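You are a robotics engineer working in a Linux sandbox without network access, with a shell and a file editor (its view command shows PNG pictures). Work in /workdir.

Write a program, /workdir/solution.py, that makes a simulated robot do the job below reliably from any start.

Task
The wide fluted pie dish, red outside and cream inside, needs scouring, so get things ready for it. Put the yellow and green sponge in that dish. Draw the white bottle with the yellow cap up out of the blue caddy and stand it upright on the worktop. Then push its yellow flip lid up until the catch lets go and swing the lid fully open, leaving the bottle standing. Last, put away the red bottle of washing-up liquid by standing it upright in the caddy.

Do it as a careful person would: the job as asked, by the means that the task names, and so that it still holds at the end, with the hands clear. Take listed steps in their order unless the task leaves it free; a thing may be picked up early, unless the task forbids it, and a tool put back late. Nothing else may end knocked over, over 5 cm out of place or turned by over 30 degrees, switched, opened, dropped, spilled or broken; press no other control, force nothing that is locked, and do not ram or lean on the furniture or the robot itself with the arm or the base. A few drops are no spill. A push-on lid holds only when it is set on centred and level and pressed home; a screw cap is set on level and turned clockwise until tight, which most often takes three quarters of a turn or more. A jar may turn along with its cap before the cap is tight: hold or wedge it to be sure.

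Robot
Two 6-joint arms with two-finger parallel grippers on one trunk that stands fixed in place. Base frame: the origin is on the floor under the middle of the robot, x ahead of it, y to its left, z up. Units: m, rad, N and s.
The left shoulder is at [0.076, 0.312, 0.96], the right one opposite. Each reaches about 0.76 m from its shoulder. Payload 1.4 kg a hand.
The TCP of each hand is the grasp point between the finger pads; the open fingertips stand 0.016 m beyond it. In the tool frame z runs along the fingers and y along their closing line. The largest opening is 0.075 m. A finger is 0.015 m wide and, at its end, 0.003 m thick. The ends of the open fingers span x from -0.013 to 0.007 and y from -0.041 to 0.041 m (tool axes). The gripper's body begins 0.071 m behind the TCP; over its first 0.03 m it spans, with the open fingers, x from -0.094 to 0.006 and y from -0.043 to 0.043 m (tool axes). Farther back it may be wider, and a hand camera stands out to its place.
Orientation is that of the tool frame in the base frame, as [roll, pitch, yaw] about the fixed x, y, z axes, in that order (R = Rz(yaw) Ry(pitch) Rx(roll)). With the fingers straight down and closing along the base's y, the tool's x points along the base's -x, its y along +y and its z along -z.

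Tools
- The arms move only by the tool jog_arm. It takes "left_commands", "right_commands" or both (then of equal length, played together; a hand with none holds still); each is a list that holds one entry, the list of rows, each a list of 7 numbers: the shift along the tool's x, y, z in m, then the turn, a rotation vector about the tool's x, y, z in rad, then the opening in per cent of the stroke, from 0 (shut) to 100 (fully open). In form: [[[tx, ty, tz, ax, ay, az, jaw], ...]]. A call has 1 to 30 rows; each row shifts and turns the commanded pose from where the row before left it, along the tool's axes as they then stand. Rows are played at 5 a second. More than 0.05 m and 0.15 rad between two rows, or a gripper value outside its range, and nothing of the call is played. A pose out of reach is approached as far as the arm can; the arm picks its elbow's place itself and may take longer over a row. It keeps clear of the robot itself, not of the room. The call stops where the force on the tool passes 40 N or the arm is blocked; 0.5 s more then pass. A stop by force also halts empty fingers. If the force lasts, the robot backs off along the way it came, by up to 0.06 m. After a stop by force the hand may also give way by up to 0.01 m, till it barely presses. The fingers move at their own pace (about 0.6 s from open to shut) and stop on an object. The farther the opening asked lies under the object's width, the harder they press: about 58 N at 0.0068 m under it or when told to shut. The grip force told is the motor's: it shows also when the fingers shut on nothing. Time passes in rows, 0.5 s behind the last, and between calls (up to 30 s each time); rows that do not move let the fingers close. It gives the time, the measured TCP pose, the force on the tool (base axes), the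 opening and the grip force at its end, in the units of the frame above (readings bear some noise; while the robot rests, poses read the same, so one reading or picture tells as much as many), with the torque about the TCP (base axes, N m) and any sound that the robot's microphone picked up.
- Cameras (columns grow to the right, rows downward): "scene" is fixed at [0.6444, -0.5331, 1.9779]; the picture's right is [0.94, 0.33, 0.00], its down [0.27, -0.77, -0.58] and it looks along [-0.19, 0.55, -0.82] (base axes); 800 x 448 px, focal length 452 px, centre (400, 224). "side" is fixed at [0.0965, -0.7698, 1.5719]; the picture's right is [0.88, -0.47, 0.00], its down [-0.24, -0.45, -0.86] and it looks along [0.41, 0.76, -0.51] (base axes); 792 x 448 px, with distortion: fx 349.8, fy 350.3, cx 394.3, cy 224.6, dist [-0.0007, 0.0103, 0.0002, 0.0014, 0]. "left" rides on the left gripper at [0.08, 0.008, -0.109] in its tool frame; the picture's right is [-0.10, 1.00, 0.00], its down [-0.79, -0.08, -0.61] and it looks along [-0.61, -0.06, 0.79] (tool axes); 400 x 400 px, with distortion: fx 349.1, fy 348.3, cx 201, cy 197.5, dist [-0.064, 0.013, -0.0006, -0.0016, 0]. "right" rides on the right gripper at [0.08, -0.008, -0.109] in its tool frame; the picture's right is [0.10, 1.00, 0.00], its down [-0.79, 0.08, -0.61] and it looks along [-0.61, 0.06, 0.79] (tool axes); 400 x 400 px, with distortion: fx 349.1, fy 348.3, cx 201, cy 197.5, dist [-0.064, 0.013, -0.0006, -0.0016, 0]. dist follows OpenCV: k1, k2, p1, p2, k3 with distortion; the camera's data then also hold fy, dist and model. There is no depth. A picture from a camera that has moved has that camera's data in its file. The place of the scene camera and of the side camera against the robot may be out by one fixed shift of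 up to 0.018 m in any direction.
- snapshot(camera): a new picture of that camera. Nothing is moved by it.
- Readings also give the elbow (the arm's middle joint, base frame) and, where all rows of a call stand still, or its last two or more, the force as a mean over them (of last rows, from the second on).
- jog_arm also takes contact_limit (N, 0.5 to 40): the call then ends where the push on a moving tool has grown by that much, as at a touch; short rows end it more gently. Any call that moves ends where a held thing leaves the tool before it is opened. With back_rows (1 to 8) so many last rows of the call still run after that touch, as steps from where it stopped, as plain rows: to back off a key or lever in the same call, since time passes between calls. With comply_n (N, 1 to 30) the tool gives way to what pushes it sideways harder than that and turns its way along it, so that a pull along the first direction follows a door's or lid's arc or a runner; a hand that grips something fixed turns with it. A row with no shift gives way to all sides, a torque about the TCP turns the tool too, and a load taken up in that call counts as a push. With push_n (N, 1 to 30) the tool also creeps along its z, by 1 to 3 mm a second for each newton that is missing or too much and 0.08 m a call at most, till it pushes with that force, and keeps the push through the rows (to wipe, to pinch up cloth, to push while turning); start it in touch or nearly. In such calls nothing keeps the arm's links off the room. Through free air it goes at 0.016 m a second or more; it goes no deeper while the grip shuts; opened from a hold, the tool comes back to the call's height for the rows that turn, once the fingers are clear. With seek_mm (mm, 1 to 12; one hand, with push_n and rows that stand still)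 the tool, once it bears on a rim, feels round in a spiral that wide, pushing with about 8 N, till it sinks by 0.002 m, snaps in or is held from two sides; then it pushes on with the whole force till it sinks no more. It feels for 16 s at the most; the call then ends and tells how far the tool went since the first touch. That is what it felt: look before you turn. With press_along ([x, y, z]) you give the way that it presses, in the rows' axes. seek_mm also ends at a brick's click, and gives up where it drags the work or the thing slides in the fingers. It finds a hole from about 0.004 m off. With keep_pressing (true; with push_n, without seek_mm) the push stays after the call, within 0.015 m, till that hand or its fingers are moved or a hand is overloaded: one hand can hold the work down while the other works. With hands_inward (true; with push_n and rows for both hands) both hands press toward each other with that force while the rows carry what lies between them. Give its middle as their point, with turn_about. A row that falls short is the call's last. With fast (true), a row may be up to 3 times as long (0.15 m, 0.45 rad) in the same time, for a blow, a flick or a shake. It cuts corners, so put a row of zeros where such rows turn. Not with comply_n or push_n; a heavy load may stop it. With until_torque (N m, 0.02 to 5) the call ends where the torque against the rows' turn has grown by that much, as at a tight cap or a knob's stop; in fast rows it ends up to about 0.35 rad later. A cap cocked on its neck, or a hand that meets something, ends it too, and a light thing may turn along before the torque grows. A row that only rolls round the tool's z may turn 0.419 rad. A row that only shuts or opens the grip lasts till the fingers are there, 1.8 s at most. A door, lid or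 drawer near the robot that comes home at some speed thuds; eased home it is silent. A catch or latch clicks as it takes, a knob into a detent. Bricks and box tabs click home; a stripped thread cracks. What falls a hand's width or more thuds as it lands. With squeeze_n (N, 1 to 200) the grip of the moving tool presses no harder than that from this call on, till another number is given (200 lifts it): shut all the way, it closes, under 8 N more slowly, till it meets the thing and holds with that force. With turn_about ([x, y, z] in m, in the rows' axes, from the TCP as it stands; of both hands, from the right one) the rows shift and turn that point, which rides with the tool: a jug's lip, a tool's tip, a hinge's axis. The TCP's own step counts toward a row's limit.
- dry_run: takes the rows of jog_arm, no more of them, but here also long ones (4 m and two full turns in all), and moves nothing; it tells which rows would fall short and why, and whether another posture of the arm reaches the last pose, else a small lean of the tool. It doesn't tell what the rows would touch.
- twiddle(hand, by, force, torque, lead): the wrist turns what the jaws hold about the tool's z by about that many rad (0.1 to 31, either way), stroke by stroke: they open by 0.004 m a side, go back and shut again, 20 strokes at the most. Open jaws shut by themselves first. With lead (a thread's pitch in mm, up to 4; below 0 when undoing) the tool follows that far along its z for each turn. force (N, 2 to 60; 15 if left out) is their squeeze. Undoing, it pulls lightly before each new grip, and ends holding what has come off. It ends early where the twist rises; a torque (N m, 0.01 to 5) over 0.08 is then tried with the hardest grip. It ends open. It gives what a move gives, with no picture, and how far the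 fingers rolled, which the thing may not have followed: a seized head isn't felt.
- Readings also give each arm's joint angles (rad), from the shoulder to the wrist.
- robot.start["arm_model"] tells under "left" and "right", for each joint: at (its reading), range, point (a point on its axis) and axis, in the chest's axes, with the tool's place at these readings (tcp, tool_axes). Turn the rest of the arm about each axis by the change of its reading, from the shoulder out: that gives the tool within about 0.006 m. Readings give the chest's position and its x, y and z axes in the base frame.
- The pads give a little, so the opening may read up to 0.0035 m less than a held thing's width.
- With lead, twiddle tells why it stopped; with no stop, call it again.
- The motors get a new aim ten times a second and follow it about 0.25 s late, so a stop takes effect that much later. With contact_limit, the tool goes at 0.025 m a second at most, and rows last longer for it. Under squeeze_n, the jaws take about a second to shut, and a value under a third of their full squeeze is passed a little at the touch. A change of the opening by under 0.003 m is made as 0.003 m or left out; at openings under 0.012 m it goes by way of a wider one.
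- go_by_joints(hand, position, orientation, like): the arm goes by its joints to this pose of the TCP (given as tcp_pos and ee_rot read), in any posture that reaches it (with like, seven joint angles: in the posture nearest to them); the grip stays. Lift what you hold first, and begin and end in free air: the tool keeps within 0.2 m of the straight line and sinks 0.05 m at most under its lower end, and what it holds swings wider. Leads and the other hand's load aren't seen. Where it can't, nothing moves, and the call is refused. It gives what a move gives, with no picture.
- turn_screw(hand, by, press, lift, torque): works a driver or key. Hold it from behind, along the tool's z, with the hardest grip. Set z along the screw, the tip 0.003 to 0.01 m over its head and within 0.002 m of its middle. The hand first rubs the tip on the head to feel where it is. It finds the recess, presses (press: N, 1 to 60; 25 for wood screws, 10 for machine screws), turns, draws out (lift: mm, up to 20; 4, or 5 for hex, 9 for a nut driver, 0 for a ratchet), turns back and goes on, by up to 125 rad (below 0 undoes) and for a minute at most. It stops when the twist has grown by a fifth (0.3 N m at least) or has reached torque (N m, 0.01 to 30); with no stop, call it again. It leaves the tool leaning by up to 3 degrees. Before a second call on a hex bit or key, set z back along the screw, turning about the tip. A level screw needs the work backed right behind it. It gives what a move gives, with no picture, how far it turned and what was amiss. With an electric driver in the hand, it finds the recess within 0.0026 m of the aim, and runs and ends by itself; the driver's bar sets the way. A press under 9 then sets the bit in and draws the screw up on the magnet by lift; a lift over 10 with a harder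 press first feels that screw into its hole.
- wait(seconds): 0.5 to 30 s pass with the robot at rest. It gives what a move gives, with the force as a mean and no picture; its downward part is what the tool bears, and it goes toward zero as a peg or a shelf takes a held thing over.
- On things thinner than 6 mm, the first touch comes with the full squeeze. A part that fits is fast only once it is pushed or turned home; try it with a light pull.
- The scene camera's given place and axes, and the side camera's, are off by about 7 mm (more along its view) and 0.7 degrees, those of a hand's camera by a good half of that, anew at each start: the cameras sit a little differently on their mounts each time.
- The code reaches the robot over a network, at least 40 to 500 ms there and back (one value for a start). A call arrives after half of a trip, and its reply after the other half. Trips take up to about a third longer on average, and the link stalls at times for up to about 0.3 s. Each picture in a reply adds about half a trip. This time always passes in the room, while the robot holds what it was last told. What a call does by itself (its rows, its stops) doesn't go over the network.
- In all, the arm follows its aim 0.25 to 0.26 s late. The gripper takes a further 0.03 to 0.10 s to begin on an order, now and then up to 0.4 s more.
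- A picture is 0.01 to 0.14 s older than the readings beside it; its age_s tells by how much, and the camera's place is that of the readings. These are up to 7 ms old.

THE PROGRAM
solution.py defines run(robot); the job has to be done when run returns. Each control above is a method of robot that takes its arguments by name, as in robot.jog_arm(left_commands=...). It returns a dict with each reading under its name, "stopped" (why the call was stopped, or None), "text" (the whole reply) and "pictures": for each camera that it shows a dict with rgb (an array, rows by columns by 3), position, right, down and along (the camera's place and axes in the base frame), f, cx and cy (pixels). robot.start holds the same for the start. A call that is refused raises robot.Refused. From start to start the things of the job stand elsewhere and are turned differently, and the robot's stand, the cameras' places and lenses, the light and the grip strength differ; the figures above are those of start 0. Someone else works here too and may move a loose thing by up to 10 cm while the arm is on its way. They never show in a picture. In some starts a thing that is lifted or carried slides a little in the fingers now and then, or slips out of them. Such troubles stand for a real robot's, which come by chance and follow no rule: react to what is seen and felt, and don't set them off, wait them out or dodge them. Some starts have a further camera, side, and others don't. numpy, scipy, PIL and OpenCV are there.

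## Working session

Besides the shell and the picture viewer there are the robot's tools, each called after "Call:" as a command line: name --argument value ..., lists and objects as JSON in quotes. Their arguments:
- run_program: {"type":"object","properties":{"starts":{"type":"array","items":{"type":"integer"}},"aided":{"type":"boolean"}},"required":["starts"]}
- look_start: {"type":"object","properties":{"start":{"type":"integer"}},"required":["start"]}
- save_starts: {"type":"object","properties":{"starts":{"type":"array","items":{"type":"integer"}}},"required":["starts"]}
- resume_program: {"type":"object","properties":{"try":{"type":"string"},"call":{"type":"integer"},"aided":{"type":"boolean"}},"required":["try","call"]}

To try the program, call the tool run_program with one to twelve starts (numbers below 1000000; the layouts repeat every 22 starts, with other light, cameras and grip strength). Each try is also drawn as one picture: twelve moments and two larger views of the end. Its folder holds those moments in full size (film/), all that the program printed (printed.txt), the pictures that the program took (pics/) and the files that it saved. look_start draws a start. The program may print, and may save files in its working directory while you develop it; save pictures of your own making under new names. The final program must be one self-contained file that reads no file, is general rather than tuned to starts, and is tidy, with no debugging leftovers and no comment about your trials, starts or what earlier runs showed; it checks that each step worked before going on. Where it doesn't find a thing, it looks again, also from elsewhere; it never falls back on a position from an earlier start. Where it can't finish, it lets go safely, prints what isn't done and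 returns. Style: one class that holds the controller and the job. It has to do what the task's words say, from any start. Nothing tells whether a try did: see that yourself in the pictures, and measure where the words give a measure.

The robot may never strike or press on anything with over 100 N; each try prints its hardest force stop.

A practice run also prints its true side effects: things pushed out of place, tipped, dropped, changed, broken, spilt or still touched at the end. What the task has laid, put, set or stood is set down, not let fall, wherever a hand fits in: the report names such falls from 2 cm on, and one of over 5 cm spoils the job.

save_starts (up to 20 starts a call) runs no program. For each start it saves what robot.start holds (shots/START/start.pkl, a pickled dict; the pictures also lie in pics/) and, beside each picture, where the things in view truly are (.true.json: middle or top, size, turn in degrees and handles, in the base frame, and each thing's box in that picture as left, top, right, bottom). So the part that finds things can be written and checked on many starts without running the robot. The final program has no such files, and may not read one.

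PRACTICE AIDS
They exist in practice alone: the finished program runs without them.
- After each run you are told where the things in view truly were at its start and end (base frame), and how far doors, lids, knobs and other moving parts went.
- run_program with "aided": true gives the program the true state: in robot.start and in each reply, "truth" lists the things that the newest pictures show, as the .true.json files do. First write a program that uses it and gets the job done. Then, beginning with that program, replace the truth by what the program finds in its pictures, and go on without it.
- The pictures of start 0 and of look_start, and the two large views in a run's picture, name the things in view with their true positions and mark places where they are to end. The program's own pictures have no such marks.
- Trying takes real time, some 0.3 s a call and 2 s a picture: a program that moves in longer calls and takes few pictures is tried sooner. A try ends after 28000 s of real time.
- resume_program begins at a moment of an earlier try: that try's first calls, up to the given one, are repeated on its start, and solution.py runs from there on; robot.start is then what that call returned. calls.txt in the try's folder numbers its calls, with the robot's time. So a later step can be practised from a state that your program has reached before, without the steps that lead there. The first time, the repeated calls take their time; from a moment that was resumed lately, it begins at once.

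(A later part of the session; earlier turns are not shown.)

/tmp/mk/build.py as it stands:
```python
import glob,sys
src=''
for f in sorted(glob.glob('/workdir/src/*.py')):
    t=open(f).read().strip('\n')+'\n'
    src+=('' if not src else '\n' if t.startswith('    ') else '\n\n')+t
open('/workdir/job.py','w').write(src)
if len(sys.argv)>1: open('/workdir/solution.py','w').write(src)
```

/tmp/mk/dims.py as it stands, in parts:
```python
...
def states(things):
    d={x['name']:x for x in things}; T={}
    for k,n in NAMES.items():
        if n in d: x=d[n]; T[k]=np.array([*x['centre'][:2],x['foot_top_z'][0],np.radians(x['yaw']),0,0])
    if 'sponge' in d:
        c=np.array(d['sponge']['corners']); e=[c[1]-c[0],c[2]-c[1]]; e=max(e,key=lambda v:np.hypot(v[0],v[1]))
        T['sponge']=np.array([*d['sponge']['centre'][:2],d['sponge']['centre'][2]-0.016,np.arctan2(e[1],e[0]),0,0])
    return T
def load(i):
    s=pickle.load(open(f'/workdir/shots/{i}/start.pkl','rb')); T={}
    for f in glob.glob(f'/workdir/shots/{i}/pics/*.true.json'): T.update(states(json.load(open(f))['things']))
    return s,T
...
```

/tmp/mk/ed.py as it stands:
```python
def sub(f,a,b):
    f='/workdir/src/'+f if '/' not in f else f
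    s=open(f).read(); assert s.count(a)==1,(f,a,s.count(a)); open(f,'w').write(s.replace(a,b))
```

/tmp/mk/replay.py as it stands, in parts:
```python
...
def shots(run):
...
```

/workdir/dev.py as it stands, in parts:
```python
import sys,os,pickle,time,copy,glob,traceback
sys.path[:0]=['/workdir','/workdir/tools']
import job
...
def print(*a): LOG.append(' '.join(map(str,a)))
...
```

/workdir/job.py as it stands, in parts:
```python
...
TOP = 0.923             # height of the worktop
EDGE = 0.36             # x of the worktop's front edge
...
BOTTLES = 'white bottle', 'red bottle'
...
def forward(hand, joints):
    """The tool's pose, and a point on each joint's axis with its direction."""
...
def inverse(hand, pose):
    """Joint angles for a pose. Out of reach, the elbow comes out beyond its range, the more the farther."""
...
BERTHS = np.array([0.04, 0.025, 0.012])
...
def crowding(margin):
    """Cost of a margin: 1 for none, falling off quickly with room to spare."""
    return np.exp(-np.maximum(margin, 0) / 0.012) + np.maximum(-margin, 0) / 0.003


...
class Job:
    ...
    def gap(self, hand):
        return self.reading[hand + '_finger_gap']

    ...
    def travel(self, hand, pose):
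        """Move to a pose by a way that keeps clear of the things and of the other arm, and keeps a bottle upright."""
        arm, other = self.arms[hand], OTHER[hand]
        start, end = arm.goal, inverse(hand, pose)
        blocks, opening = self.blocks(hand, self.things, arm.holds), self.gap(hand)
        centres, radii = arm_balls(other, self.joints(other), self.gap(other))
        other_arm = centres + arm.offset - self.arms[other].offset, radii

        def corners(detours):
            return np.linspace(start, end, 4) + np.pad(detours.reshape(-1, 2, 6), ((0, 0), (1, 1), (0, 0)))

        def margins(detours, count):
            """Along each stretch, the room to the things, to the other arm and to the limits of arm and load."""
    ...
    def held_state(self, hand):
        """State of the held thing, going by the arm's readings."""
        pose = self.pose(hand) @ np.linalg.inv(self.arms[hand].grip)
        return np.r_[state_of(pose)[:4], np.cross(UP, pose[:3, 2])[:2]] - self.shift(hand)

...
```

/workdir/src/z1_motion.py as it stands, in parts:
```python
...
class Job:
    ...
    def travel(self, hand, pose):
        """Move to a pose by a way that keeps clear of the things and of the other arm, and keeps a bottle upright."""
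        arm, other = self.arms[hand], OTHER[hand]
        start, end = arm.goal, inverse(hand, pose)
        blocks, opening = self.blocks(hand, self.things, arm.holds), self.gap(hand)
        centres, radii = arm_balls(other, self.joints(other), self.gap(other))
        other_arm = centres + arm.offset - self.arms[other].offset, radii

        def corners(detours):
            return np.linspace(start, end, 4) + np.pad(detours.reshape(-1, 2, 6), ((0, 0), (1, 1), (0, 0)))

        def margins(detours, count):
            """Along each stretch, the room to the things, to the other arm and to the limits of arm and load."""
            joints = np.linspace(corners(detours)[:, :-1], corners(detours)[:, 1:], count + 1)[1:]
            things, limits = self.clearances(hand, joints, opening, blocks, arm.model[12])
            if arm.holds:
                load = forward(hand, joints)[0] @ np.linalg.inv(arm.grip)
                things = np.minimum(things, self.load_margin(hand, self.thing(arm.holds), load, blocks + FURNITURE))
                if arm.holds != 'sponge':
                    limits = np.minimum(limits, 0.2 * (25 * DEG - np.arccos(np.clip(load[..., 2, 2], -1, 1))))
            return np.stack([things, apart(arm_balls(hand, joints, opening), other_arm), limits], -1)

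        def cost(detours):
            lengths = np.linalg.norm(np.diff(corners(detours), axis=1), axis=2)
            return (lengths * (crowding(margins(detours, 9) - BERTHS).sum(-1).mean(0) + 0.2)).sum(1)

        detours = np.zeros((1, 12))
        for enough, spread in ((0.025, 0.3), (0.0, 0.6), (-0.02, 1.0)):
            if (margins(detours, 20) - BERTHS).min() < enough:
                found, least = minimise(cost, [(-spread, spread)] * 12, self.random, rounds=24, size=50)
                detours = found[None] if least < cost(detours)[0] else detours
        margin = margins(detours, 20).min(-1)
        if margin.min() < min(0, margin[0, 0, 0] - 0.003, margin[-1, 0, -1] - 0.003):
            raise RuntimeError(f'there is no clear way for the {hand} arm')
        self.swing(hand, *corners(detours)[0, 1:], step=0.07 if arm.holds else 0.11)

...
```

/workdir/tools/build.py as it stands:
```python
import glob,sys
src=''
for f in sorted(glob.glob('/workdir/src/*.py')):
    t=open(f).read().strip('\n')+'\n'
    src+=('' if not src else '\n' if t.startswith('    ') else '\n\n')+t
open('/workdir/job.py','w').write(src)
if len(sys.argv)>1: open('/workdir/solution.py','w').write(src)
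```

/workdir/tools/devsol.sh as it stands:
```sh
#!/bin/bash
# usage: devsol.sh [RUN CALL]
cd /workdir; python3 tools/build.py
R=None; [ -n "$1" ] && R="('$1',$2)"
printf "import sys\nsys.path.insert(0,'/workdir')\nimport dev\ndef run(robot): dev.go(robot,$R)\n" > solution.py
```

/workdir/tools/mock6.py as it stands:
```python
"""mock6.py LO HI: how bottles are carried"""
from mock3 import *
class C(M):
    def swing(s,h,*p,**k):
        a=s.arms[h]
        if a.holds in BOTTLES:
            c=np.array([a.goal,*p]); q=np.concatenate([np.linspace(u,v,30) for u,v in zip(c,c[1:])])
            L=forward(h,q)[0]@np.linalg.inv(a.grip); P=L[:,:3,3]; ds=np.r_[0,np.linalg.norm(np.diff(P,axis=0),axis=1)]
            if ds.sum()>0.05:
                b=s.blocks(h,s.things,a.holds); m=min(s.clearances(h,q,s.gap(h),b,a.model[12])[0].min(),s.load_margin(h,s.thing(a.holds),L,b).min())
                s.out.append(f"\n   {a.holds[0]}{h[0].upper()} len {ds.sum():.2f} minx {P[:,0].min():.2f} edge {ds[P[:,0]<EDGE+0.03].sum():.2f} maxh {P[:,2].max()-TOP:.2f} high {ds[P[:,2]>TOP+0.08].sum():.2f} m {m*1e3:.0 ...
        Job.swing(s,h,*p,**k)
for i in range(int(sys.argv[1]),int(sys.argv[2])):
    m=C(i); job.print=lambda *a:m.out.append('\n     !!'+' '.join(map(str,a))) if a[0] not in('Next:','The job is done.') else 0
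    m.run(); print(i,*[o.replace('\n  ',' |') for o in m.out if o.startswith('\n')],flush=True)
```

```bash
cd /workdir && python3 - <<'E'
import sys; sys.path.insert(0,'tools')
from ed import sub
sub('src/z1_motion.py','''        """Move to a pose by a way that keeps clear of the things and of the other arm, and keeps a bottle upright."""
''','''        """Move to a pose by a way that keeps clear of the things and of the other arm, and that keeps a held bottle
        upright, low and over the worktop."""
''')
sub('src/z1_motion.py','''        def margins(detours, count):
            """Along each stretch, the room to the things, to the other arm and to the limits of arm and load."""
            joints = np.linspace(corners(detours)[:, :-1], corners(detours)[:, 1:], count + 1)[1:]
            things, limits''','''        def along(detours, count):
            return np.linspace(corners(detours)[:, :-1], corners(detours)[:, 1:], count + 1)[1:]

        def margins(joints):
            """The room to the things, to the other arm and to the limits of arm and load."""
            things, limits''')
sub('src/z1_motion.py','''                if arm.holds != 'sponge':
''','''                if arm.holds in BOTTLES:
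''')
sub('src/z1_motion.py','''            lengths = np.linalg.norm(np.diff(corners(detours), axis=1), axis=2)
            return (lengths * (crowding(margins(detours, 9) - BERTHS).sum(-1).mean(0) + 0.2)).sum(1)
''','''            joints, lengths = along(detours, 9), np.linalg.norm(np.diff(corners(detours), axis=1), axis=2)
            toll = crowding(margins(joints) - BERTHS).sum(-1) + 0.2
            if arm.holds in BOTTLES:
                foot = (forward(hand, joints)[0] @ np.linalg.inv(arm.grip))[..., :3, 3]
                toll += 5 * abs(foot[..., 2] - TOP - 0.05) + 25 * np.maximum(EDGE + 0.05 - foot[..., 0], 0)
            return (lengths * toll.mean(0)).sum(1)
''')
sub('src/z1_motion.py','(margins(detours, 20) - BERTHS).min()','(margins(along(detours, 20)) - BERTHS).min()')
sub('src/z1_motion.py','margin = margins(detours, 20).min(-1)','margin = margins(along(detours, 20)).min(-1)')
E
python3 tools/build.py; sed -i 's/m {m\*1e3:.0f}")/m {m*1e3:.0f}\/{mid*1e3:.0f}")/; s/^                s.out.append(f"\\n/                mid=np.minimum(s.clearances(h,q,s.gap(h),b,a.model[12])[0],s.load_margin(h,s.thing(a.holds),L,b))[(np.cumsum(ds)>0.06)\&(np.cumsum(ds)<ds.sum()-0.06)].min(initial=1)\n&/' tools/mock6.py
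cd tools; export OMP_NUM_THREADS=1 OPENBLAS_NUM_THREADS=1; (timeout 570 python3 mock6.py 0 11 > /tmp/a.txt 2>&1 &  timeout 570 python3 mock6.py 11 22 > /tmp/b.txt 2>&1; wait); cat /tmp/a.txt /tmp/b.txt
```

```text
0  | wL len 0.38 minx 0.41 edge 0.00 maxh 0.20 high 0.33 m 31/50  | rR len 0.65 minx 0.46 edge 0.00 maxh 0.24 high 0.60 m 35/48
1  | wL len 0.40 minx 0.42 edge 0.00 maxh 0.20 high 0.34 m 31/56  | rL len 0.65 minx 0.42 edge 0.00 maxh 0.23 high 0.60 m 34/45
2  | rR len 0.13 minx 0.42 edge 0.00 maxh 0.08 high 0.00 m 55/74  | wL len 0.37 minx 0.41 edge 0.00 maxh 0.19 high 0.32 m 31/49  | rR len 0.69 minx 0.49 edge 0.00 maxh 0.23 high 0.63 m 24/44
3  | rL len 0.35 minx 0.41 edge 0.00 maxh 0.11 high 0.24 m 66/66  | wL len 0.43 minx 0.43 edge 0.00 maxh 0.20 high 0.36 m 31/54  | rL len 0.45 minx 0.50 edge 0.00 maxh 0.19 high 0.39 m 32/50
4  | rR len 0.17 minx 0.42 edge 0.00 maxh 0.08 high 0.03 m 49/69  | wL len 0.40 minx 0.42 edge 0.00 maxh 0.20 high 0.35 m 31/54  | rR len 0.75 minx 0.42 edge 0.00 maxh 0.22 high 0.70 m 27/51
5  | rR len 0.29 minx 0.43 edge 0.00 maxh 0.10 high 0.14 m 73/73  | wL len 0.37 minx 0.41 edge 0.00 maxh 0.20 high 0.33 m 31/55  | rL len 0.49 minx 0.48 edge 0.00 maxh 0.24 high 0.44 m 27/49
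6  | wL len 0.37 minx 0.42 edge 0.00 maxh 0.20 high 0.32 m 31/53  | rR len 0.57 minx 0.51 edge 0.00 maxh 0.23 high 0.53 m 37/47
7  | wL len 0.39 minx 0.44 edge 0.00 maxh 0.19 high 0.33 m 31/51  | rR len 0.61 minx 0.51 edge 0.00 maxh 0.25 high 0.57 m 33/46
8  | rR len 0.23 minx 0.43 edge 0.00 maxh 0.08 high 0.11 m 71/78  | wL len 0.36 minx 0.41 edge 0.00 maxh 0.20 high 0.32 m 31/51  | rR len 0.61 minx 0.45 edge 0.00 maxh 0.23 high 0.56 m 23/49
9  | wL len 0.38 minx 0.41 edge 0.00 maxh 0.20 high 0.34 m 31/56  | rR len 0.71 minx 0.45 edge 0.00 maxh 0.23 high 0.67 m 37/45
10  | rR len 0.35 minx 0.43 edge 0.00 maxh 0.11 high 0.25 m 54/68  | wL len 0.36 minx 0.41 edge 0.00 maxh 0.20 high 0.32 m 31/52  | rR len 0.71 minx 0.42 edge 0.00 maxh 0.25 high 0.66 m 35/57
11  | wL len 0.37 minx 0.41 edge 0.00 maxh 0.20 high 0.33 m 31/49  | rR len 0.62 minx 0.49 edge 0.00 maxh 0.21 high 0.58 m 37/47
12  | wL len 0.38 minx 0.41 edge 0.00 maxh 0.21 high 0.34 m 31/58  | rL len 0.75 minx 0.40 edge 0.00 maxh 0.32 high 0.72 m 25/52
13  | wL len 0.36 minx 0.41 edge 0.00 maxh 0.19 high 0.32 m 31/51  | rR len 0.62 minx 0.46 edge 0.00 maxh 0.23 high 0.58 m 37/39
14  | rR len 0.27 minx 0.40 edge 0.00 maxh 0.08 high 0.00 m 69/70  | wL len 0.38 minx 0.40 edge 0.00 maxh 0.20 high 0.33 m 31/55  | rL len 0.46 minx 0.47 edge 0.00 maxh 0.19 high 0.41 m 26/43
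15  | wR len 0.37 minx 0.42 edge 0.00 maxh 0.19 high 0.34 m 31/55  | rR len 0.79 minx 0.43 edge 0.00 maxh 0.26 high 0.75 m 34/48
16  | rR len 0.21 minx 0.44 edge 0.00 maxh 0.08 high 0.00 m 34/69  | wR len 0.49 minx 0.39 edge 0.00 maxh 0.20 high 0.44 m 31/48  | rL len 0.47 minx 0.44 edge 0.00 maxh 0.19 high 0.43 m 34/54
17  | wL len 0.37 minx 0.41 edge 0.00 maxh 0.20 high 0.33 m 31/54  | rR len 0.68 minx 0.42 edge 0.00 maxh 0.22 high 0.63 m 37/41
18  | rR len 0.29 minx 0.42 edge 0.00 maxh 0.10 high 0.17 m 53/68  | wL len 0.43 minx 0.41 edge 0.00 maxh 0.20 high 0.35 m 31/54  | rL len 0.47 minx 0.48 edge 0.00 maxh 0.19 high 0.42 m 34/59
19  | rR len 0.29 minx 0.45 edge 0.00 maxh 0.12 high 0.19 m 37/65  | wL len 0.39 minx 0.41 edge 0.00 maxh 0.20 high 0.32 m 31/52  | rL len 0.48 minx 0.42 edge 0.00 maxh 0.19 high 0.43 m 34/51
20  | wL len 0.38 minx 0.40 edge 0.00 maxh 0.20 high 0.34 m 31/54  | rL len 0.75 minx 0.43 edge 0.00 maxh 0.31 high 0.71 m 34/40
21  | wL len 0.36 minx 0.41 edge 0.00 maxh 0.20 high 0.32 m 31/53  | rR len 0.60 minx 0.46 edge 0.00 maxh 0.24 high 0.56 m 37/46
```

```bash
cd /workdir && cat > tools/helderr.py <<'E'
import sys; sys.path[:0]=['/workdir','/workdir/tools']
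from replay import *
from job import *
E={}
for d in sorted(glob.glob('/workdir/runs/0[3-9]*/states.pkl')):
    run=d.split('/')[-2]
    if int(run[:3])<38: continue
    try:
        for c,cam,j,T,lid in shots(run+''):
            if cam!='scene': continue
            for h,a in j.arms.items():
                if a.holds in BOTTLES and a.holds in T and j.gap(h)>0.024 and T[a.holds][2]>TOP+0.012:
                    e=(j.held_state(h)-T[a.holds])[:3]; o='caddy'
                    e[:2]-=(j.things[o]-T[o])[:2]
                    E.setdefault((h,a.holds,'high' if T[a.holds][2]>TOP+0.09 else 'low'),[]).append(e*1e3)
    except Exception as e: print(run,repr(e)[:60])
for k,v in sorted(E.items()):
    v=np.array(v); print(k,len(v),'mean',v.mean(0).round(),'sd',v.std(0).round(),'min',v.min(0).round(),'max',v.max(0).round())
E
python3 tools/helderr.py
```

```text
('left', 'red bottle', 'high') 38 mean [-1. -8.  1.] sd [11. 13.  3.] min [-40. -52.  -5.] max [16. 33.  7.]
('left', 'red bottle', 'low') 37 mean [-2. -4.  5.] sd [5. 9. 3.] min [-13. -23.  -0.] max [11. 15. 16.]
('left', 'white bottle', 'high') 54 mean [ 3. -2.  4.] sd [3. 5. 2.] min [ -4. -13.  -2.] max [12.  9.  8.]
('left', 'white bottle', 'low') 54 mean [ 1. -0.  6.] sd [5. 8. 4.] min [ -6. -18.  -7.] max [15. 17. 16.]
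('right', 'red bottle', 'high') 30 mean [18. -0. 14.] sd [14. 13.  3.] min [-44. -45.   7.] max [37. 25. 19.]
('right', 'red bottle', 'low') 82 mean [-1. -9.  4.] sd [ 7. 11.  2.] min [-16. -37.  -0.] max [14. 16. 10.]
('right', 'white bottle', 'high') 2 mean [ 2. -6.  2.] sd [2. 2. 1.] min [-0. -8.  1.] max [ 5. -4.  3.]
('right', 'white bottle', 'low') 2 mean [ 6. -4.  1.] sd [4. 9. 1.] min [  1. -13.   0.] max [10.  5.  3.]
```

```bash
cd /workdir && python3 - <<'E'
import sys; sys.path.insert(0,'tools')
from ed import sub
sub('src/z1_motion.py','''            toll = crowding(margins(joints) - BERTHS).sum(-1) + 0.2
            if arm.holds in BOTTLES:
''','''            toll = crowding(margins(joints) - BERTHS - [0.012 * laden, 0, 0]).sum(-1) + 0.2
            if laden:
''')
sub('src/z1_motion.py','''                if arm.holds in BOTTLES:
                    limits''','''                if laden:
                    limits''')
sub('src/z1_motion.py','''        start, end = arm.goal, inverse(hand, pose)
''','''        start, end, laden = arm.goal, inverse(hand, pose), arm.holds in BOTTLES
''')
E
python3 tools/build.py; sed -n '/def travel/,/def park/p' job.py
cd tools; export OMP_NUM_THREADS=1 OPENBLAS_NUM_THREADS=1; (timeout 570 python3 mock6.py 0 11 > /tmp/a.txt 2>&1 &  timeout 570 python3 mock6.py 11 22 > /tmp/b.txt 2>&1; wait); cat /tmp/a.txt /tmp/b.txt | sed 's/ len / /g; s/ minx / x/g; s/ edge 0.00//g; s/ maxh / h/g; s/ high [0-9.]*//g'
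```

```text
    def travel(self, hand, pose):
        """Move to a pose by a way that keeps clear of the things and of the other arm, and that keeps a held bottle
        upright, low and over the worktop."""
        arm, other = self.arms[hand], OTHER[hand]
        start, end, laden = arm.goal, inverse(hand, pose), arm.holds in BOTTLES
        blocks, opening = self.blocks(hand, self.things, arm.holds), self.gap(hand)
        centres, radii = arm_balls(other, self.joints(other), self.gap(other))
        other_arm = centres + arm.offset - self.arms[other].offset, radii

        def corners(detours):
            return np.linspace(start, end, 4) + np.pad(detours.reshape(-1, 2, 6), ((0, 0), (1, 1), (0, 0)))

        def along(detours, count):
            return np.linspace(corners(detours)[:, :-1], corners(detours)[:, 1:], count + 1)[1:]

        def margins(joints):
            """The room to the things, to the other arm and to the limits of arm and load."""
            things, limits = self.clearances(hand, joints, opening, blocks, arm.model[12])
            if arm.holds:
                load = forward(hand, joints)[0] @ np.linalg.inv(arm.grip)
                things = np.minimum(things, self.load_margin(hand, self.thing(arm.holds), load, blocks + FURNITURE))
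                if laden:
                    limits = np.minimum(limits, 0.2 * (25 * DEG - np.arccos(np.clip(load[..., 2, 2], -1, 1))))
            return np.stack([things, apart(arm_balls(hand, joints, opening), other_arm), limits], -1)

        def cost(detours):
            joints, lengths = along(detours, 9), np.linalg.norm(np.diff(corners(detours), axis=1), axis=2)
            toll = crowding(margins(joints) - BERTHS - [0.012 * laden, 0, 0]).sum(-1) + 0.2
            if laden:
                foot = (forward(hand, joints)[0] @ np.linalg.inv(arm.grip))[..., :3, 3]
                toll += 5 * abs(foot[..., 2] - TOP - 0.05) + 25 * np.maximum(EDGE + 0.05 - foot[..., 0], 0)
            return (lengths * toll.mean(0)).sum(1)

        detours = np.zeros((1, 12))
        for enough, spread in ((0.025, 0.3), (0.0, 0.6), (-0.02, 1.0)):
            if (margins(along(detours, 20)) - BERTHS).min() < enough:
                found, least = minimise(cost, [(-spread, spread)] * 12, self.random, rounds=24, size=50)
                detours = found[None] if least < cost(detours)[0] else detours
        margin = margins(along(detours, 20)).min(-1)
        if margin.min() < min(0, margin[0, 0, 0] - 0.003, margin[-1, 0, -1] - 0.003):
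            raise RuntimeError(f'there is no clear way for the {hand} arm')
        self.swing(hand, *corners(detours)[0, 1:], step=0.07 if arm.holds else 0.11)

    def park(self, hand):
0  | wL 0.39 x0.40 h0.22 m 31/57  | rR 0.70 x0.46 h0.27 m 31/39
1  | wL 0.40 x0.41 h0.22 m 31/58  | rL 0.70 x0.42 h0.27 m 34/53
2  | rR 0.19 x0.42 h0.12 m 55/76  | wL 0.42 x0.41 h0.23 m 31/59  | rR 0.78 x0.41 h0.32 m 24/52
3  | rL 0.36 x0.41 h0.12 m 61/65  | wL 0.45 x0.41 h0.21 m 31/57  | rL 0.54 x0.48 h0.20 m 32/64
4  | rR 0.19 x0.42 h0.08 m 49/68  | wL 0.42 x0.42 h0.21 m 31/56  | rR 0.79 x0.41 h0.23 m 27/51
5  | rR 0.34 x0.43 h0.12 m 70/70  | wL 0.41 x0.41 h0.22 m 31/58  | rL 0.54 x0.46 h0.25 m 27/60
6  | wL 0.41 x0.41 h0.22 m 31/60  | rR 0.68 x0.49 h0.23 m 37/50
7  | wL 0.43 x0.42 h0.21 m 31/58  | rR 0.70 x0.47 h0.26 m 33/57
8  | rR 0.28 x0.43 h0.11 m 71/85  | wL 0.40 x0.41 h0.22 m 31/58  | rR 0.71 x0.46 h0.25 m 23/63
9  | wL 0.42 x0.40 h0.21 m 31/58  | rR 0.78 x0.42 h0.35 m 37/54
11  | wL 0.41 x0.42 h0.23 m 31/61  | rR 0.73 x0.50 h0.23 m 37/53
12  | wL 0.44 x0.40 h0.22 m 31/60  | rL 0.77 x0.39 h0.31 m 25/57
13  | wL 0.40 x0.42 h0.22 m 31/58  | rR 0.76 x0.42 h0.30 m 37/57
14  | rR 0.31 x0.40 h0.11 m 71/88  | wL 0.41 x0.40 h0.22 m 31/58  | rL 0.53 x0.46 h0.23 m 26/51
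15  | wR 0.48 x0.41 h0.22 m 31/73  | rR 0.82 x0.38 edge 0.02 h0.30 m 34/52
16  | rR 0.24 x0.42 h0.09 m 34/68  | wR 0.52 x0.38 edge 0.05 h0.23 m 31/62  | rL 0.50 x0.44 h0.20 m 34/55
17  | wL 0.39 x0.41 h0.21 m 31/59  | rR 0.71 x0.40 h0.31 m 37/54
18  | rR 0.33 x0.42 h0.12 m 53/81  | wL 0.46 x0.41 h0.22 m 31/57  | rL 0.51 x0.49 h0.22 m 34/64
19  | rR 0.32 x0.43 h0.12 m 37/65  | wL 0.44 x0.40 h0.22 m 31/61  | rL 0.53 x0.41 h0.21 m 34/52
```

```bash
cd /workdir && tools/devsol.sh
```

```text
(no output)
```

Call:
run_program --starts '[154,156,163,166,169,149,152,153,148,70]' --aided true

```text
start 154: the program ran to its end; ended at 298 s after 119 calls; force stops 0; side effects: none; picture: runs/066_start154/film.png
truly, at the start (base frame, m): sponge middle [0.463, -0.034, 0.939]; pie dish middle [0.662, -0.099, 0.945], turned -92.0 degrees; cream cleaner middle [0.502, 0.15, 1.03], turned -90.0 degrees; main worktop top [0.74, -0.16, 0.923], turned -90.0 degrees; cream cleaner flip lid middle [0.502, 0.15, 1.137], turned to -0.0 degrees (shut 0.0, open 150.0); washing-up liquid middle [0.459, -0.249, 1.035], turned -48.0 degrees; carry caddy middle [0.561, 0.24, 1.028], turned -90.0 degrees; grey-blue bowl middle [0.511, -0.55, 0.965], turned -90.0 degrees
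truly, at the end (base frame, m): sponge middle [0.661, -0.115, 0.946]; pie dish middle [0.662, -0.099, 0.945], turned -92.0 degrees; cream cleaner middle [0.431, -0.063, 1.026], turned -51.0 degrees; cream cleaner flip lid middle [0.462, -0.038, 1.137], turned to 150.0 degrees (shut 0.0, open 150.0); washing-up liquid middle [0.495, 0.251, 1.039], turned -26.0 degrees; carry caddy middle [0.561, 0.24, 1.028], turned -90.0 degrees; grey-blue bowl middle [0.511, -0.55, 0.965], turned -90.0 degrees
truly, parts that move: cream cleaner flip lid turns from 0 (shut) to 150 (open) degrees: -0 at the start, -0 to 150 on the way, 150 at the end; cutlery drawer slides from 0 (shut) to 420 (open) mm: 0 at the start, 0 to 0 on the way, 0 at the end; front lid clip turns from 0 (shut) to 90 (open) degrees: 0 at the start, 0 to 0 on the way, 0 at the end; right lid clip turns from 0 (shut) to 90 (open) degrees: 0 at the start, 0 to 0 on the way, 0 at the end; left lid clip turns from 0 (shut) to 90 (open) degrees: 0 at the start, 0 to 0 on the way, 0 at the end; back lid clip turns from 0 (shut) to 90 (open) degrees: 0 at the start, 0 to 0 on the way, 0 at the end
Next: put the sponge in the dish
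Next: stand the white bottle on the worktop
Next: open the flip lid
Next: stand the red bottle in the caddy
The job is done.

start 156: the program ran to its end; ended at 380 s after 160 calls; force stops 0; side effects: none; picture: runs/066_start156/film.png
truly, at the start (base frame, m): sponge middle [0.43, -0.088, 0.939]; pie dish middle [0.673, -0.19, 0.945], turned -123.0 degrees; cream cleaner middle [0.541, 0.098, 1.03], turned -90.0 degrees; main worktop top [0.74, -0.16, 0.923], turned -90.0 degrees; cream cleaner flip lid middle [0.541, 0.098, 1.137], turned to -0.0 degrees (shut 0.0, open 150.0); washing-up liquid middle [0.418, -0.248, 1.035], turned -22.0 degrees; carry caddy middle [0.6, 0.188, 1.028], turned -90.0 degrees; cutlery drawer middle [0.575, 0.399, 0.718], slid to 0.0 (shut 0.0, open 0.42); grey-blue bowl middle [0.55, -0.602, 0.965], turned -90.0 degrees
truly, at the end (base frame, m): sponge middle [0.659, -0.19, 0.946]; pie dish middle [0.673, -0.19, 0.945], turned -123.0 degrees; cream cleaner middle [0.438, -0.098, 1.026], turned -60.0 degrees; main worktop top [0.74, -0.16, 0.923], turned -90.0 degrees; cream cleaner flip lid middle [0.472, -0.078, 1.137], turned to 150.0 degrees (shut 0.0, open 150.0); washing-up liquid middle [0.536, 0.1, 1.039], turned 30.0 degrees; carry caddy middle [0.6, 0.188, 1.028], turned -90.0 degrees
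truly, parts that move: cream cleaner flip lid turns from 0 (shut) to 150 (open) degrees: -0 at the start, -0 to 150 on the way, 150 at the end; cutlery drawer slides from 0 (shut) to 420 (open) mm: 0 at the start, 0 to 0 on the way, 0 at the end; kitchen scale tare button slides from 0 (shut) to 2 (open) mm: -0 at the start, -0 to -0 on the way, -0 at the end; front lid clip turns from 0 (shut) to 90 (open) degrees: 0 at the start, 0 to 0 on the way, 0 at the end; right lid clip turns from 0 (shut) to 90 (open) degrees: 0 at the start, 0 to 0 on the way, 0 at the end; left lid clip turns from 0 (shut) to 90 (open) degrees: 0 at the start, 0 to 0 on the way, 0 at the end; back lid clip turns from 0 (shut) to 90 (open) degrees: 0 at the start, 0 to 0 on the way, 0 at the end
Next: put the sponge in the dish
Next: put the sponge in the dish
Next: stand the white bottle on the worktop
  !!stopped 63 stopped (left hand): the held thing left the tool; the commanded pose is now the measured one
Trouble: the left arm stopped: stopped (left hand): the held thing left the tool; the commanded pose is now the measured one
Next: stand the white bottle on the worktop
Next: open the flip lid
Next: stand the red bottle in the caddy
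The job is done.

start 163: the program ran to its end; ended at 509 s after 160 calls; force stops 0; side effects: none; picture: runs/066_start163/film.png
truly, at the start (base frame, m): sponge middle [0.432, -0.074, 0.939]; pie dish middle [0.669, -0.247, 0.945], turned 93.0 degrees; cream cleaner middle [0.489, 0.15, 1.03], turned -90.0 degrees; main worktop top [0.74, -0.16, 0.923], turned -90.0 degrees; cream cleaner flip lid middle [0.489, 0.15, 1.137], turned to -0.0 degrees (shut 0.0, open 150.0); washing-up liquid middle [0.471, -0.319, 1.035], turned 81.0 degrees; carry caddy middle [0.548, 0.24, 1.028], turned -90.0 degrees; grey-blue bowl middle [0.498, -0.55, 0.965], turned -90.0 degrees; left crockery cupboard door middle [0.409, -0.176, 0.462], turned to 0.0 degrees (shut 0.0, open 100.0)
truly, at the end (base frame, m): sponge middle [0.666, -0.232, 0.946]; pie dish middle [0.669, -0.247, 0.945], turned 93.0 degrees; cream cleaner middle [0.442, -0.103, 1.026], turned -55.0 degrees; main worktop top [0.74, -0.16, 0.923], turned -90.0 degrees; cream cleaner flip lid middle [0.474, -0.081, 1.137], turned to 150.0 degrees (shut 0.0, open 150.0); washing-up liquid middle [0.47, 0.151, 1.039], turned 100.0 degrees; carry caddy middle [0.548, 0.24, 1.028], turned -90.0 degrees; grey-blue bowl middle [0.498, -0.55, 0.965], turned -90.0 degrees
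truly, parts that move: cream cleaner flip lid turns from 0 (shut) to 150 (open) degrees: -0 at the start, -0 to 150 on the way, 150 at the end; left crockery cupboard door turns from 0 (shut) to 100 (open) degrees: 0 at the start, 0 to 0 on the way, 0 at the end; cutlery drawer slides from 0 (shut) to 420 (open) mm: 0 at the start, 0 to 0 on the way, 0 at the end; front lid clip turns from 0 (shut) to 90 (open) degrees: 0 at the start, 0 to 0 on the way, 0 at the end; right lid clip turns from 0 (shut) to 90 (open) degrees: 0 at the start, 0 to 0 on the way, 0 at the end; left lid clip turns from 0 (shut) to 90 (open) degrees: 0 at the start, 0 to 0 on the way, 0 at the end; back lid clip turns from 0 (shut) to 90 (open) degrees: 0 at the start, 0 to 0 on the way, 0 at the end
[9] look_for caddy
Trouble: the caddy is nowhere to be seen
Next: put the sponge in the dish
Next: stand the white bottle on the worktop
  !!stopped 64 stopped (left hand): the held thing left the tool; the commanded pose is now the measured one
Trouble: the left arm stopped: stopped (left hand): the held thing left the tool; the commanded pose is now the measured one
Next: stand the white bottle on the worktop
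Next: open the flip lid
Next: stand the red bottle in the caddy
The job is done.

start 166: the program ran to its end; ended at 318 s after 130 calls; force stops 0; side effects: none; picture: runs/066_start166/film.png
truly, at the start (base frame, m): sponge middle [0.441, -0.105, 0.939]; pie dish middle [0.652, -0.14, 0.945], turned -174.0 degrees; cream cleaner middle [0.505, 0.15, 1.03], turned -90.0 degrees; main worktop top [0.74, -0.16, 0.923], turned -90.0 degrees; cream cleaner flip lid middle [0.505, 0.15, 1.137], turned to -0.0 degrees (shut 0.0, open 150.0); washing-up liquid middle [0.454, -0.269, 1.035], turned 164.0 degrees; carry caddy middle [0.564, 0.24, 1.028], turned -90.0 degrees; grey-blue bowl middle [0.514, -0.55, 0.965], turned -90.0 degrees; kitchen scale tare button middle [0.653, -0.595, 0.942], slid to -0.0 (shut 0.0, open 0.002)
truly, at the end (base frame, m): sponge middle [0.648, -0.141, 0.946]; pie dish middle [0.652, -0.14, 0.945], turned -174.0 degrees; cream cleaner middle [0.449, -0.067, 1.026], turned -60.0 degrees; main worktop top [0.74, -0.16, 0.923], turned -90.0 degrees; cream cleaner flip lid middle [0.483, -0.048, 1.137], turned to 150.0 degrees (shut 0.0, open 150.0); washing-up liquid middle [0.502, 0.257, 1.039], turned -147.0 degrees; carry caddy middle [0.564, 0.24, 1.028], turned -90.0 degrees; grey-blue bowl middle [0.514, -0.55, 0.965], turned -90.0 degrees
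truly, parts that move: cream cleaner flip lid turns from 0 (shut) to 150 (open) degrees: -0 at the start, -0 to 150 on the way, 150 at the end; kitchen scale tare button slides from 0 (shut) to 2 (open) mm: -0 at the start, -0 to -0 on the way, -0 at the end; cutlery drawer slides from 0 (shut) to 420 (open) mm: 0 at the start, 0 to 0 on the way, 0 at the end; oven function knob turns from 0 (shut) to 315 (open) degrees: 135 at the start, 135 to 135 on the way, 135 at the end; front lid clip turns from 0 (shut) to 90 (open) degrees: 0 at the start, 0 to 0 on the way, 0 at the end; right lid clip turns from 0 (shut) to 90 (open) degrees: 0 at the start, 0 to 0 on the way, 0 at the end; left lid clip turns from 0 (shut) to 90 (open) degrees: 0 at the start, 0 to 0 on the way, 0 at the end; back lid clip turns from 0 (shut) to 90 (open) degrees: 0 at the start, 0 to 0 on the way, 0 at the end
Next: put the sponge in the dish
Next: stand the white bottle on the worktop
Next: open the flip lid
Next: stand the red bottle in the caddy
The job is done.

start 169: the program ran to its end; ended at 295 s after 123 calls; force stops 0; side effects: none; picture: runs/066_start169/film.png
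truly, at the start (base frame, m): sponge middle [0.41, -0.259, 0.939]; pie dish middle [0.638, -0.473, 0.945], turned -173.0 degrees; cream cleaner middle [0.488, -0.05, 1.03], turned -90.0 degrees; main worktop top [0.74, -0.36, 0.923], turned -90.0 degrees; cream cleaner flip lid middle [0.488, -0.05, 1.137], turned to -0.0 degrees (shut 0.0, open 150.0); washing-up liquid middle [0.432, -0.473, 1.035], turned -130.0 degrees; carry caddy middle [0.547, 0.04, 1.028], turned -90.0 degrees; cutlery drawer middle [0.575, 0.199, 0.718], slid to 0.0 (shut 0.0, open 0.42); grey-blue bowl middle [0.497, -0.75, 0.965], turned -90.0 degrees; left crockery cupboard door middle [0.409, -0.376, 0.462], turned to 0.0 degrees (shut 0.0, open 100.0)
truly, at the end (base frame, m): sponge middle [0.63, -0.453, 0.946]; pie dish middle [0.638, -0.473, 0.945], turned -173.0 degrees; cream cleaner middle [0.443, -0.265, 1.026], turned -65.0 degrees; main worktop top [0.74, -0.36, 0.923], turned -90.0 degrees; cream cleaner flip lid middle [0.478, -0.248, 1.137], turned to 150.0 degrees (shut 0.0, open 150.0); washing-up liquid middle [0.477, 0.011, 1.039], turned -100.0 degrees; carry caddy middle [0.547, 0.04, 1.028], turned -90.0 degrees
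truly, parts that move: cream cleaner flip lid turns from 0 (shut) to 150 (open) degrees: -0 at the start, -0 to 150 on the way, 150 at the end; cutlery drawer slides from 0 (shut) to 420 (open) mm: 0 at the start, 0 to 0 on the way, 0 at the end; left crockery cupboard door turns from 0 (shut) to 100 (open) degrees: 0 at the start, 0 to 0 on the way, 0 at the end; front lid clip turns from 0 (shut) to 90 (open) degrees: 0 at the start, 0 to 0 on the way, 0 at the end; right lid clip turns from 0 (shut) to 90 (open) degrees: 0 at the start, 0 to 0 on the way, 0 at the end; kitchen scale tare button slides from 0 (shut) to 2 (open) mm: -0 at the start, -0 to -0 on the way, -0 at the end; left lid clip turns from 0 (shut) to 90 (open) degrees: 0 at the start, 0 to 0 on the way, 0 at the end; back lid clip turns from 0 (shut) to 90 (open) degrees: 0 at the start, 0 to 0 on the way, 0 at the end
Next: put the sponge in the dish
Next: stand the white bottle on the worktop
Next: open the flip lid
Next: stand the red bottle in the caddy
The job is done.

start 149: the program ran to its end; ended at 303 s after 126 calls; force stops 0; side effects: none; picture: runs/066_start149/film.png
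truly, at the start (base frame, m): sponge middle [0.443, -0.072, 0.939]; pie dish middle [0.672, -0.285, 0.945], turned -82.0 degrees; cream cleaner middle [0.493, 0.1, 1.03], turned -90.0 degrees; main worktop top [0.74, -0.21, 0.923], turned -90.0 degrees; cream cleaner flip lid middle [0.493, 0.1, 1.137], turned to -0.0 degrees (shut 0.0, open 150.0); washing-up liquid middle [0.449, -0.294, 1.035], turned -122.0 degrees; carry caddy middle [0.552, 0.19, 1.028], turned -90.0 degrees; cutlery drawer middle [0.575, 0.349, 0.718], slid to 0.0 (shut 0.0, open 0.42); grey-blue bowl middle [0.502, -0.6, 0.965], turned -90.0 degrees; left crockery cupboard door middle [0.409, -0.226, 0.462], turned to 0.0 degrees (shut 0.0, open 100.0)
truly, at the end (base frame, m): sponge middle [0.672, -0.278, 0.946]; pie dish middle [0.672, -0.285, 0.945], turned -82.0 degrees; cream cleaner middle [0.435, -0.104, 1.026], turned -50.0 degrees; main worktop top [0.74, -0.21, 0.923], turned -90.0 degrees; cream cleaner flip lid middle [0.466, -0.079, 1.137], turned to 150.0 degrees (shut 0.0, open 150.0); washing-up liquid middle [0.48, 0.141, 1.039], turned -100.0 degrees; carry caddy middle [0.552, 0.19, 1.028], turned -90.0 degrees; grey-blue bowl middle [0.502, -0.6, 0.965], turned -90.0 degrees
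truly, parts that move: cream cleaner flip lid turns from 0 (shut) to 150 (open) degrees: -0 at the start, -0 to 150 on the way, 150 at the end; cutlery drawer slides from 0 (shut) to 420 (open) mm: 0 at the start, 0 to 0 on the way, 0 at the end; left crockery cupboard door turns from 0 (shut) to 100 (open) degrees: 0 at the start, 0 to 0 on the way, 0 at the end; front lid clip turns from 0 (shut) to 90 (open) degrees: 0 at the start, 0 to 0 on the way, 0 at the end; right lid clip turns from 0 (shut) to 90 (open) degrees: 0 at the start, 0 to 0 on the way, 0 at the end; left lid clip turns from 0 (shut) to 90 (open) degrees: 0 at the start, 0 to 0 on the way, 0 at the end; back lid clip turns from 0 (shut) to 90 (open) degrees: 0 at the start, 0 to 0 on the way, 0 at the end
Next: put the sponge in the dish
Next: stand the white bottle on the worktop
Next: open the flip lid
Next: stand the red bottle in the caddy
The job is done.

start 152: the program ran to its end; ended at 328 s after 123 calls; force stops 0; side effects: none; picture: runs/066_start152/film.png
truly, at the start (base frame, m): sponge middle [0.427, 0.017, 0.939]; pie dish middle [0.709, -0.003, 0.945], turned 84.0 degrees; cream cleaner middle [0.475, 0.25, 1.03], turned -90.0 degrees; main worktop top [0.74, -0.06, 0.923], turned -90.0 degrees; cream cleaner flip lid middle [0.475, 0.25, 1.137], turned to -0.0 degrees (shut 0.0, open 150.0); washing-up liquid middle [0.43, -0.205, 1.035], turned -150.0 degrees; carry caddy middle [0.534, 0.34, 1.028], turned -90.0 degrees; grey-blue bowl middle [0.484, -0.45, 0.965], turned -90.0 degrees; kitchen scale middle [0.709, -0.44, 0.932], turned -90.0 degrees
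truly, at the end (base frame, m): sponge middle [0.688, 0.002, 0.946]; pie dish middle [0.709, -0.003, 0.945], turned 84.0 degrees; cream cleaner middle [0.438, -0.003, 1.026], turned -55.0 degrees; main worktop top [0.74, -0.06, 0.923], turned -90.0 degrees; cream cleaner flip lid middle [0.471, 0.019, 1.137], turned to 150.0 degrees (shut 0.0, open 150.0); washing-up liquid middle [0.448, 0.342, 1.039], turned -96.0 degrees; carry caddy middle [0.534, 0.34, 1.028], turned -90.0 degrees; grey-blue bowl middle [0.484, -0.45, 0.965], turned -90.0 degrees
truly, parts that move: cream cleaner flip lid turns from 0 (shut) to 150 (open) degrees: -0 at the start, -0 to 150 on the way, 150 at the end; cutlery drawer slides from 0 (shut) to 420 (open) mm: 0 at the start, 0 to 0 on the way, 0 at the end; front lid clip turns from 0 (shut) to 90 (open) degrees: 0 at the start, 0 to 0 on the way, 0 at the end; left lid clip turns from 0 (shut) to 90 (open) degrees: 0 at the start, 0 to 0 on the way, 0 at the end; right lid clip turns from 0 (shut) to 90 (open) degrees: 0 at the start, 0 to 0 on the way, 0 at the end; back lid clip turns from 0 (shut) to 90 (open) degrees: 0 at the start, 0 to 0 on the way, 0 at the end
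Next: put the sponge in the dish
Next: stand the white bottle on the worktop
Next: open the flip lid
Next: stand the red bottle in the caddy
The job is done.

start 153: the program ran to its end; ended at 307 s after 122 calls; force stops 0; side effects: none; picture: runs/066_start153/film.png
truly, at the start (base frame, m): sponge middle [0.41, -0.056, 0.939]; pie dish middle [0.653, -0.323, 0.945], turned 85.0 degrees; cream cleaner middle [0.541, 0.094, 1.03], turned -90.0 degrees; main worktop top [0.74, -0.26, 0.923], turned -90.0 degrees; cream cleaner flip lid middle [0.541, 0.094, 1.137], turned to -0.0 degrees (shut 0.0, open 150.0); washing-up liquid middle [0.46, -0.254, 1.035], turned 61.0 degrees; carry caddy middle [0.6, 0.184, 1.028], turned -90.0 degrees; cutlery drawer middle [0.575, 0.299, 0.718], slid to 0.0 (shut 0.0, open 0.42); grey-blue bowl middle [0.55, -0.606, 0.965], turned -90.0 degrees; oven function knob middle [0.389, 0.687, 0.749], turned to 135.0 degrees (shut 0.0, open 315.0); left crockery cupboard door middle [0.409, -0.276, 0.462], turned to 0.0 degrees (shut 0.0, open 100.0)
truly, at the end (base frame, m): sponge middle [0.636, -0.333, 0.946]; pie dish middle [0.653, -0.323, 0.945], turned 85.0 degrees; cream cleaner middle [0.444, -0.089, 1.026], turned -66.0 degrees; main worktop top [0.74, -0.26, 0.923], turned -90.0 degrees; cream cleaner flip lid middle [0.48, -0.073, 1.137], turned to 150.0 degrees (shut 0.0, open 150.0); washing-up liquid middle [0.535, 0.123, 1.039], turned 80.0 degrees; carry caddy middle [0.6, 0.184, 1.028], turned -90.0 degrees
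truly, parts that move: cream cleaner flip lid turns from 0 (shut) to 150 (open) degrees: -0 at the start, -0 to 150 on the way, 150 at the end; cutlery drawer slides from 0 (shut) to 420 (open) mm: 0 at the start, 0 to 0 on the way, 0 at the end; oven function knob turns from 0 (shut) to 315 (open) degrees: 135 at the start, 135 to 135 on the way, 135 at the end; left crockery cupboard door turns from 0 (shut) to 100 (open) degrees: 0 at the start, 0 to 0 on the way, 0 at the end; front lid clip turns from 0 (shut) to 90 (open) degrees: 0 at the start, 0 to 0 on the way, 0 at the end; kitchen scale tare button slides from 0 (shut) to 2 (open) mm: -0 at the start, -0 to -0 on the way, -0 at the end; right lid clip turns from 0 (shut) to 90 (open) degrees: 0 at the start, 0 to 0 on the way, 0 at the end; left lid clip turns from 0 (shut) to 90 (open) degrees: 0 at the start, 0 to 0 on the way, 0 at the end
Next: put the sponge in the dish
Next: stand the white bottle on the worktop
Next: open the flip lid
Next: stand the red bottle in the caddy
The job is done.

start 148: the program ran to its end; ended at 386 s after 166 calls; force stops 0; side effects: none; picture: runs/066_start148/film.png
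truly, at the start (base frame, m): sponge middle [0.441, -0.124, 0.939]; pie dish middle [0.665, -0.251, 0.945], turned 7.0 degrees; cream cleaner middle [0.508, 0.05, 1.03], turned -90.0 degrees; main worktop top [0.74, -0.26, 0.923], turned -90.0 degrees; cream cleaner flip lid middle [0.508, 0.05, 1.137], turned to -0.0 degrees (shut 0.0, open 150.0); washing-up liquid middle [0.48, -0.261, 1.035], turned -78.0 degrees; carry caddy middle [0.567, 0.14, 1.028], turned -90.0 degrees; cutlery drawer middle [0.575, 0.299, 0.718], slid to 0.0 (shut 0.0, open 0.42); grey-blue bowl middle [0.517, -0.65, 0.965], turned -90.0 degrees; left crockery cupboard door middle [0.409, -0.276, 0.462], turned to 0.0 degrees (shut 0.0, open 100.0)
truly, at the end (base frame, m): sponge middle [0.674, -0.241, 0.946]; pie dish middle [0.665, -0.251, 0.945], turned 7.0 degrees; cream cleaner middle [0.429, -0.297, 1.026], turned -67.0 degrees; main worktop top [0.74, -0.26, 0.923], turned -90.0 degrees; cream cleaner flip lid middle [0.465, -0.282, 1.137], turned to 150.0 degrees (shut 0.0, open 150.0); washing-up liquid middle [0.505, 0.144, 1.039], turned 37.0 degrees; carry caddy middle [0.567, 0.14, 1.028], turned -90.0 degrees
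truly, parts that move: cream cleaner flip lid turns from 0 (shut) to 150 (open) degrees: -0 at the start, -0 to 150 on the way, 150 at the end; cutlery drawer slides from 0 (shut) to 420 (open) mm: 0 at the start, 0 to 0 on the way, 0 at the end; left crockery cupboard door turns from 0 (shut) to 100 (open) degrees: 0 at the start, 0 to 0 on the way, 0 at the end; front lid clip turns from 0 (shut) to 90 (open) degrees: 0 at the start, 0 to 0 on the way, 0 at the end; right lid clip turns from 0 (shut) to 90 (open) degrees: 0 at the start, 0 to 0 on the way, 0 at the end; left lid clip turns from 0 (shut) to 90 (open) degrees: 0 at the start, 0 to 0 on the way, 0 at the end; back lid clip turns from 0 (shut) to 90 (open) degrees: 0 at the start, 0 to 0 on the way, 0 at the end
Next: put the sponge in the dish
Next: stand the white bottle on the worktop
  !!stopped 39 stopped (right hand): the held thing left the tool; the commanded pose is now the measured one
Trouble: the right arm stopped: stopped (right hand): the held thing left the tool; the commanded pose is now the measured one
Next: stand the white bottle on the worktop
Next: stand the white bottle on the worktop
Next: open the flip lid
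Next: stand the red bottle in the caddy
The job is done.

start 70: the program ran to its end; ended at 412 s after 144 calls; force stops 0; side effects: none; picture: runs/066_start70/film.png
truly, at the start (base frame, m): sponge middle [0.447, 0.02, 0.939]; pie dish middle [0.672, -0.093, 0.945], turned -162.0 degrees; cream cleaner middle [0.493, 0.2, 1.03], turned -90.0 degrees; main worktop top [0.74, -0.11, 0.923], turned -90.0 degrees; cream cleaner flip lid middle [0.493, 0.2, 1.137], turned to -0.0 degrees (shut 0.0, open 150.0); washing-up liquid middle [0.417, -0.193, 1.035], turned -167.0 degrees; carry caddy middle [0.552, 0.29, 1.028], turned -90.0 degrees; grey-blue bowl middle [0.502, -0.5, 0.965], turned -90.0 degrees
truly, at the end (base frame, m): sponge middle [0.662, -0.085, 0.946]; pie dish middle [0.672, -0.093, 0.945], turned -162.0 degrees; cream cleaner middle [0.453, -0.099, 1.026], turned -71.0 degrees; main worktop top [0.74, -0.11, 0.923], turned -90.0 degrees; cream cleaner flip lid middle [0.49, -0.087, 1.137], turned to 150.0 degrees (shut 0.0, open 150.0); washing-up liquid middle [0.476, 0.166, 1.039], turned -114.0 degrees; carry caddy middle [0.552, 0.29, 1.028], turned -90.0 degrees; grey-blue bowl middle [0.502, -0.5, 0.965], turned -90.0 degrees
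truly, parts that move: cream cleaner flip lid turns from 0 (shut) to 150 (open) degrees: -0 at the start, -0 to 150 on the way, 150 at the end; cutlery drawer slides from 0 (shut) to 420 (open) mm: 0 at the start, 0 to 0 on the way, 0 at the end; front lid clip turns from 0 (shut) to 90 (open) degrees: 0 at the start, 0 to 0 on the way, 0 at the end; right lid clip turns from 0 (shut) to 90 (open) degrees: 0 at the start, 0 to 0 on the way, 0 at the end; left lid clip turns from 0 (shut) to 90 (open) degrees: 0 at the start, 0 to 0 on the way, 0 at the end; back lid clip turns from 0 (shut) to 90 (open) degrees: 0 at the start, 0 to 0 on the way, 0 at the end
[9] look_for sponge
Next: put the sponge in the dish
Next: put the sponge in the dish
Next: stand the white bottle on the worktop
Next: open the flip lid
Next: stand the red bottle in the caddy
The job is done.
```

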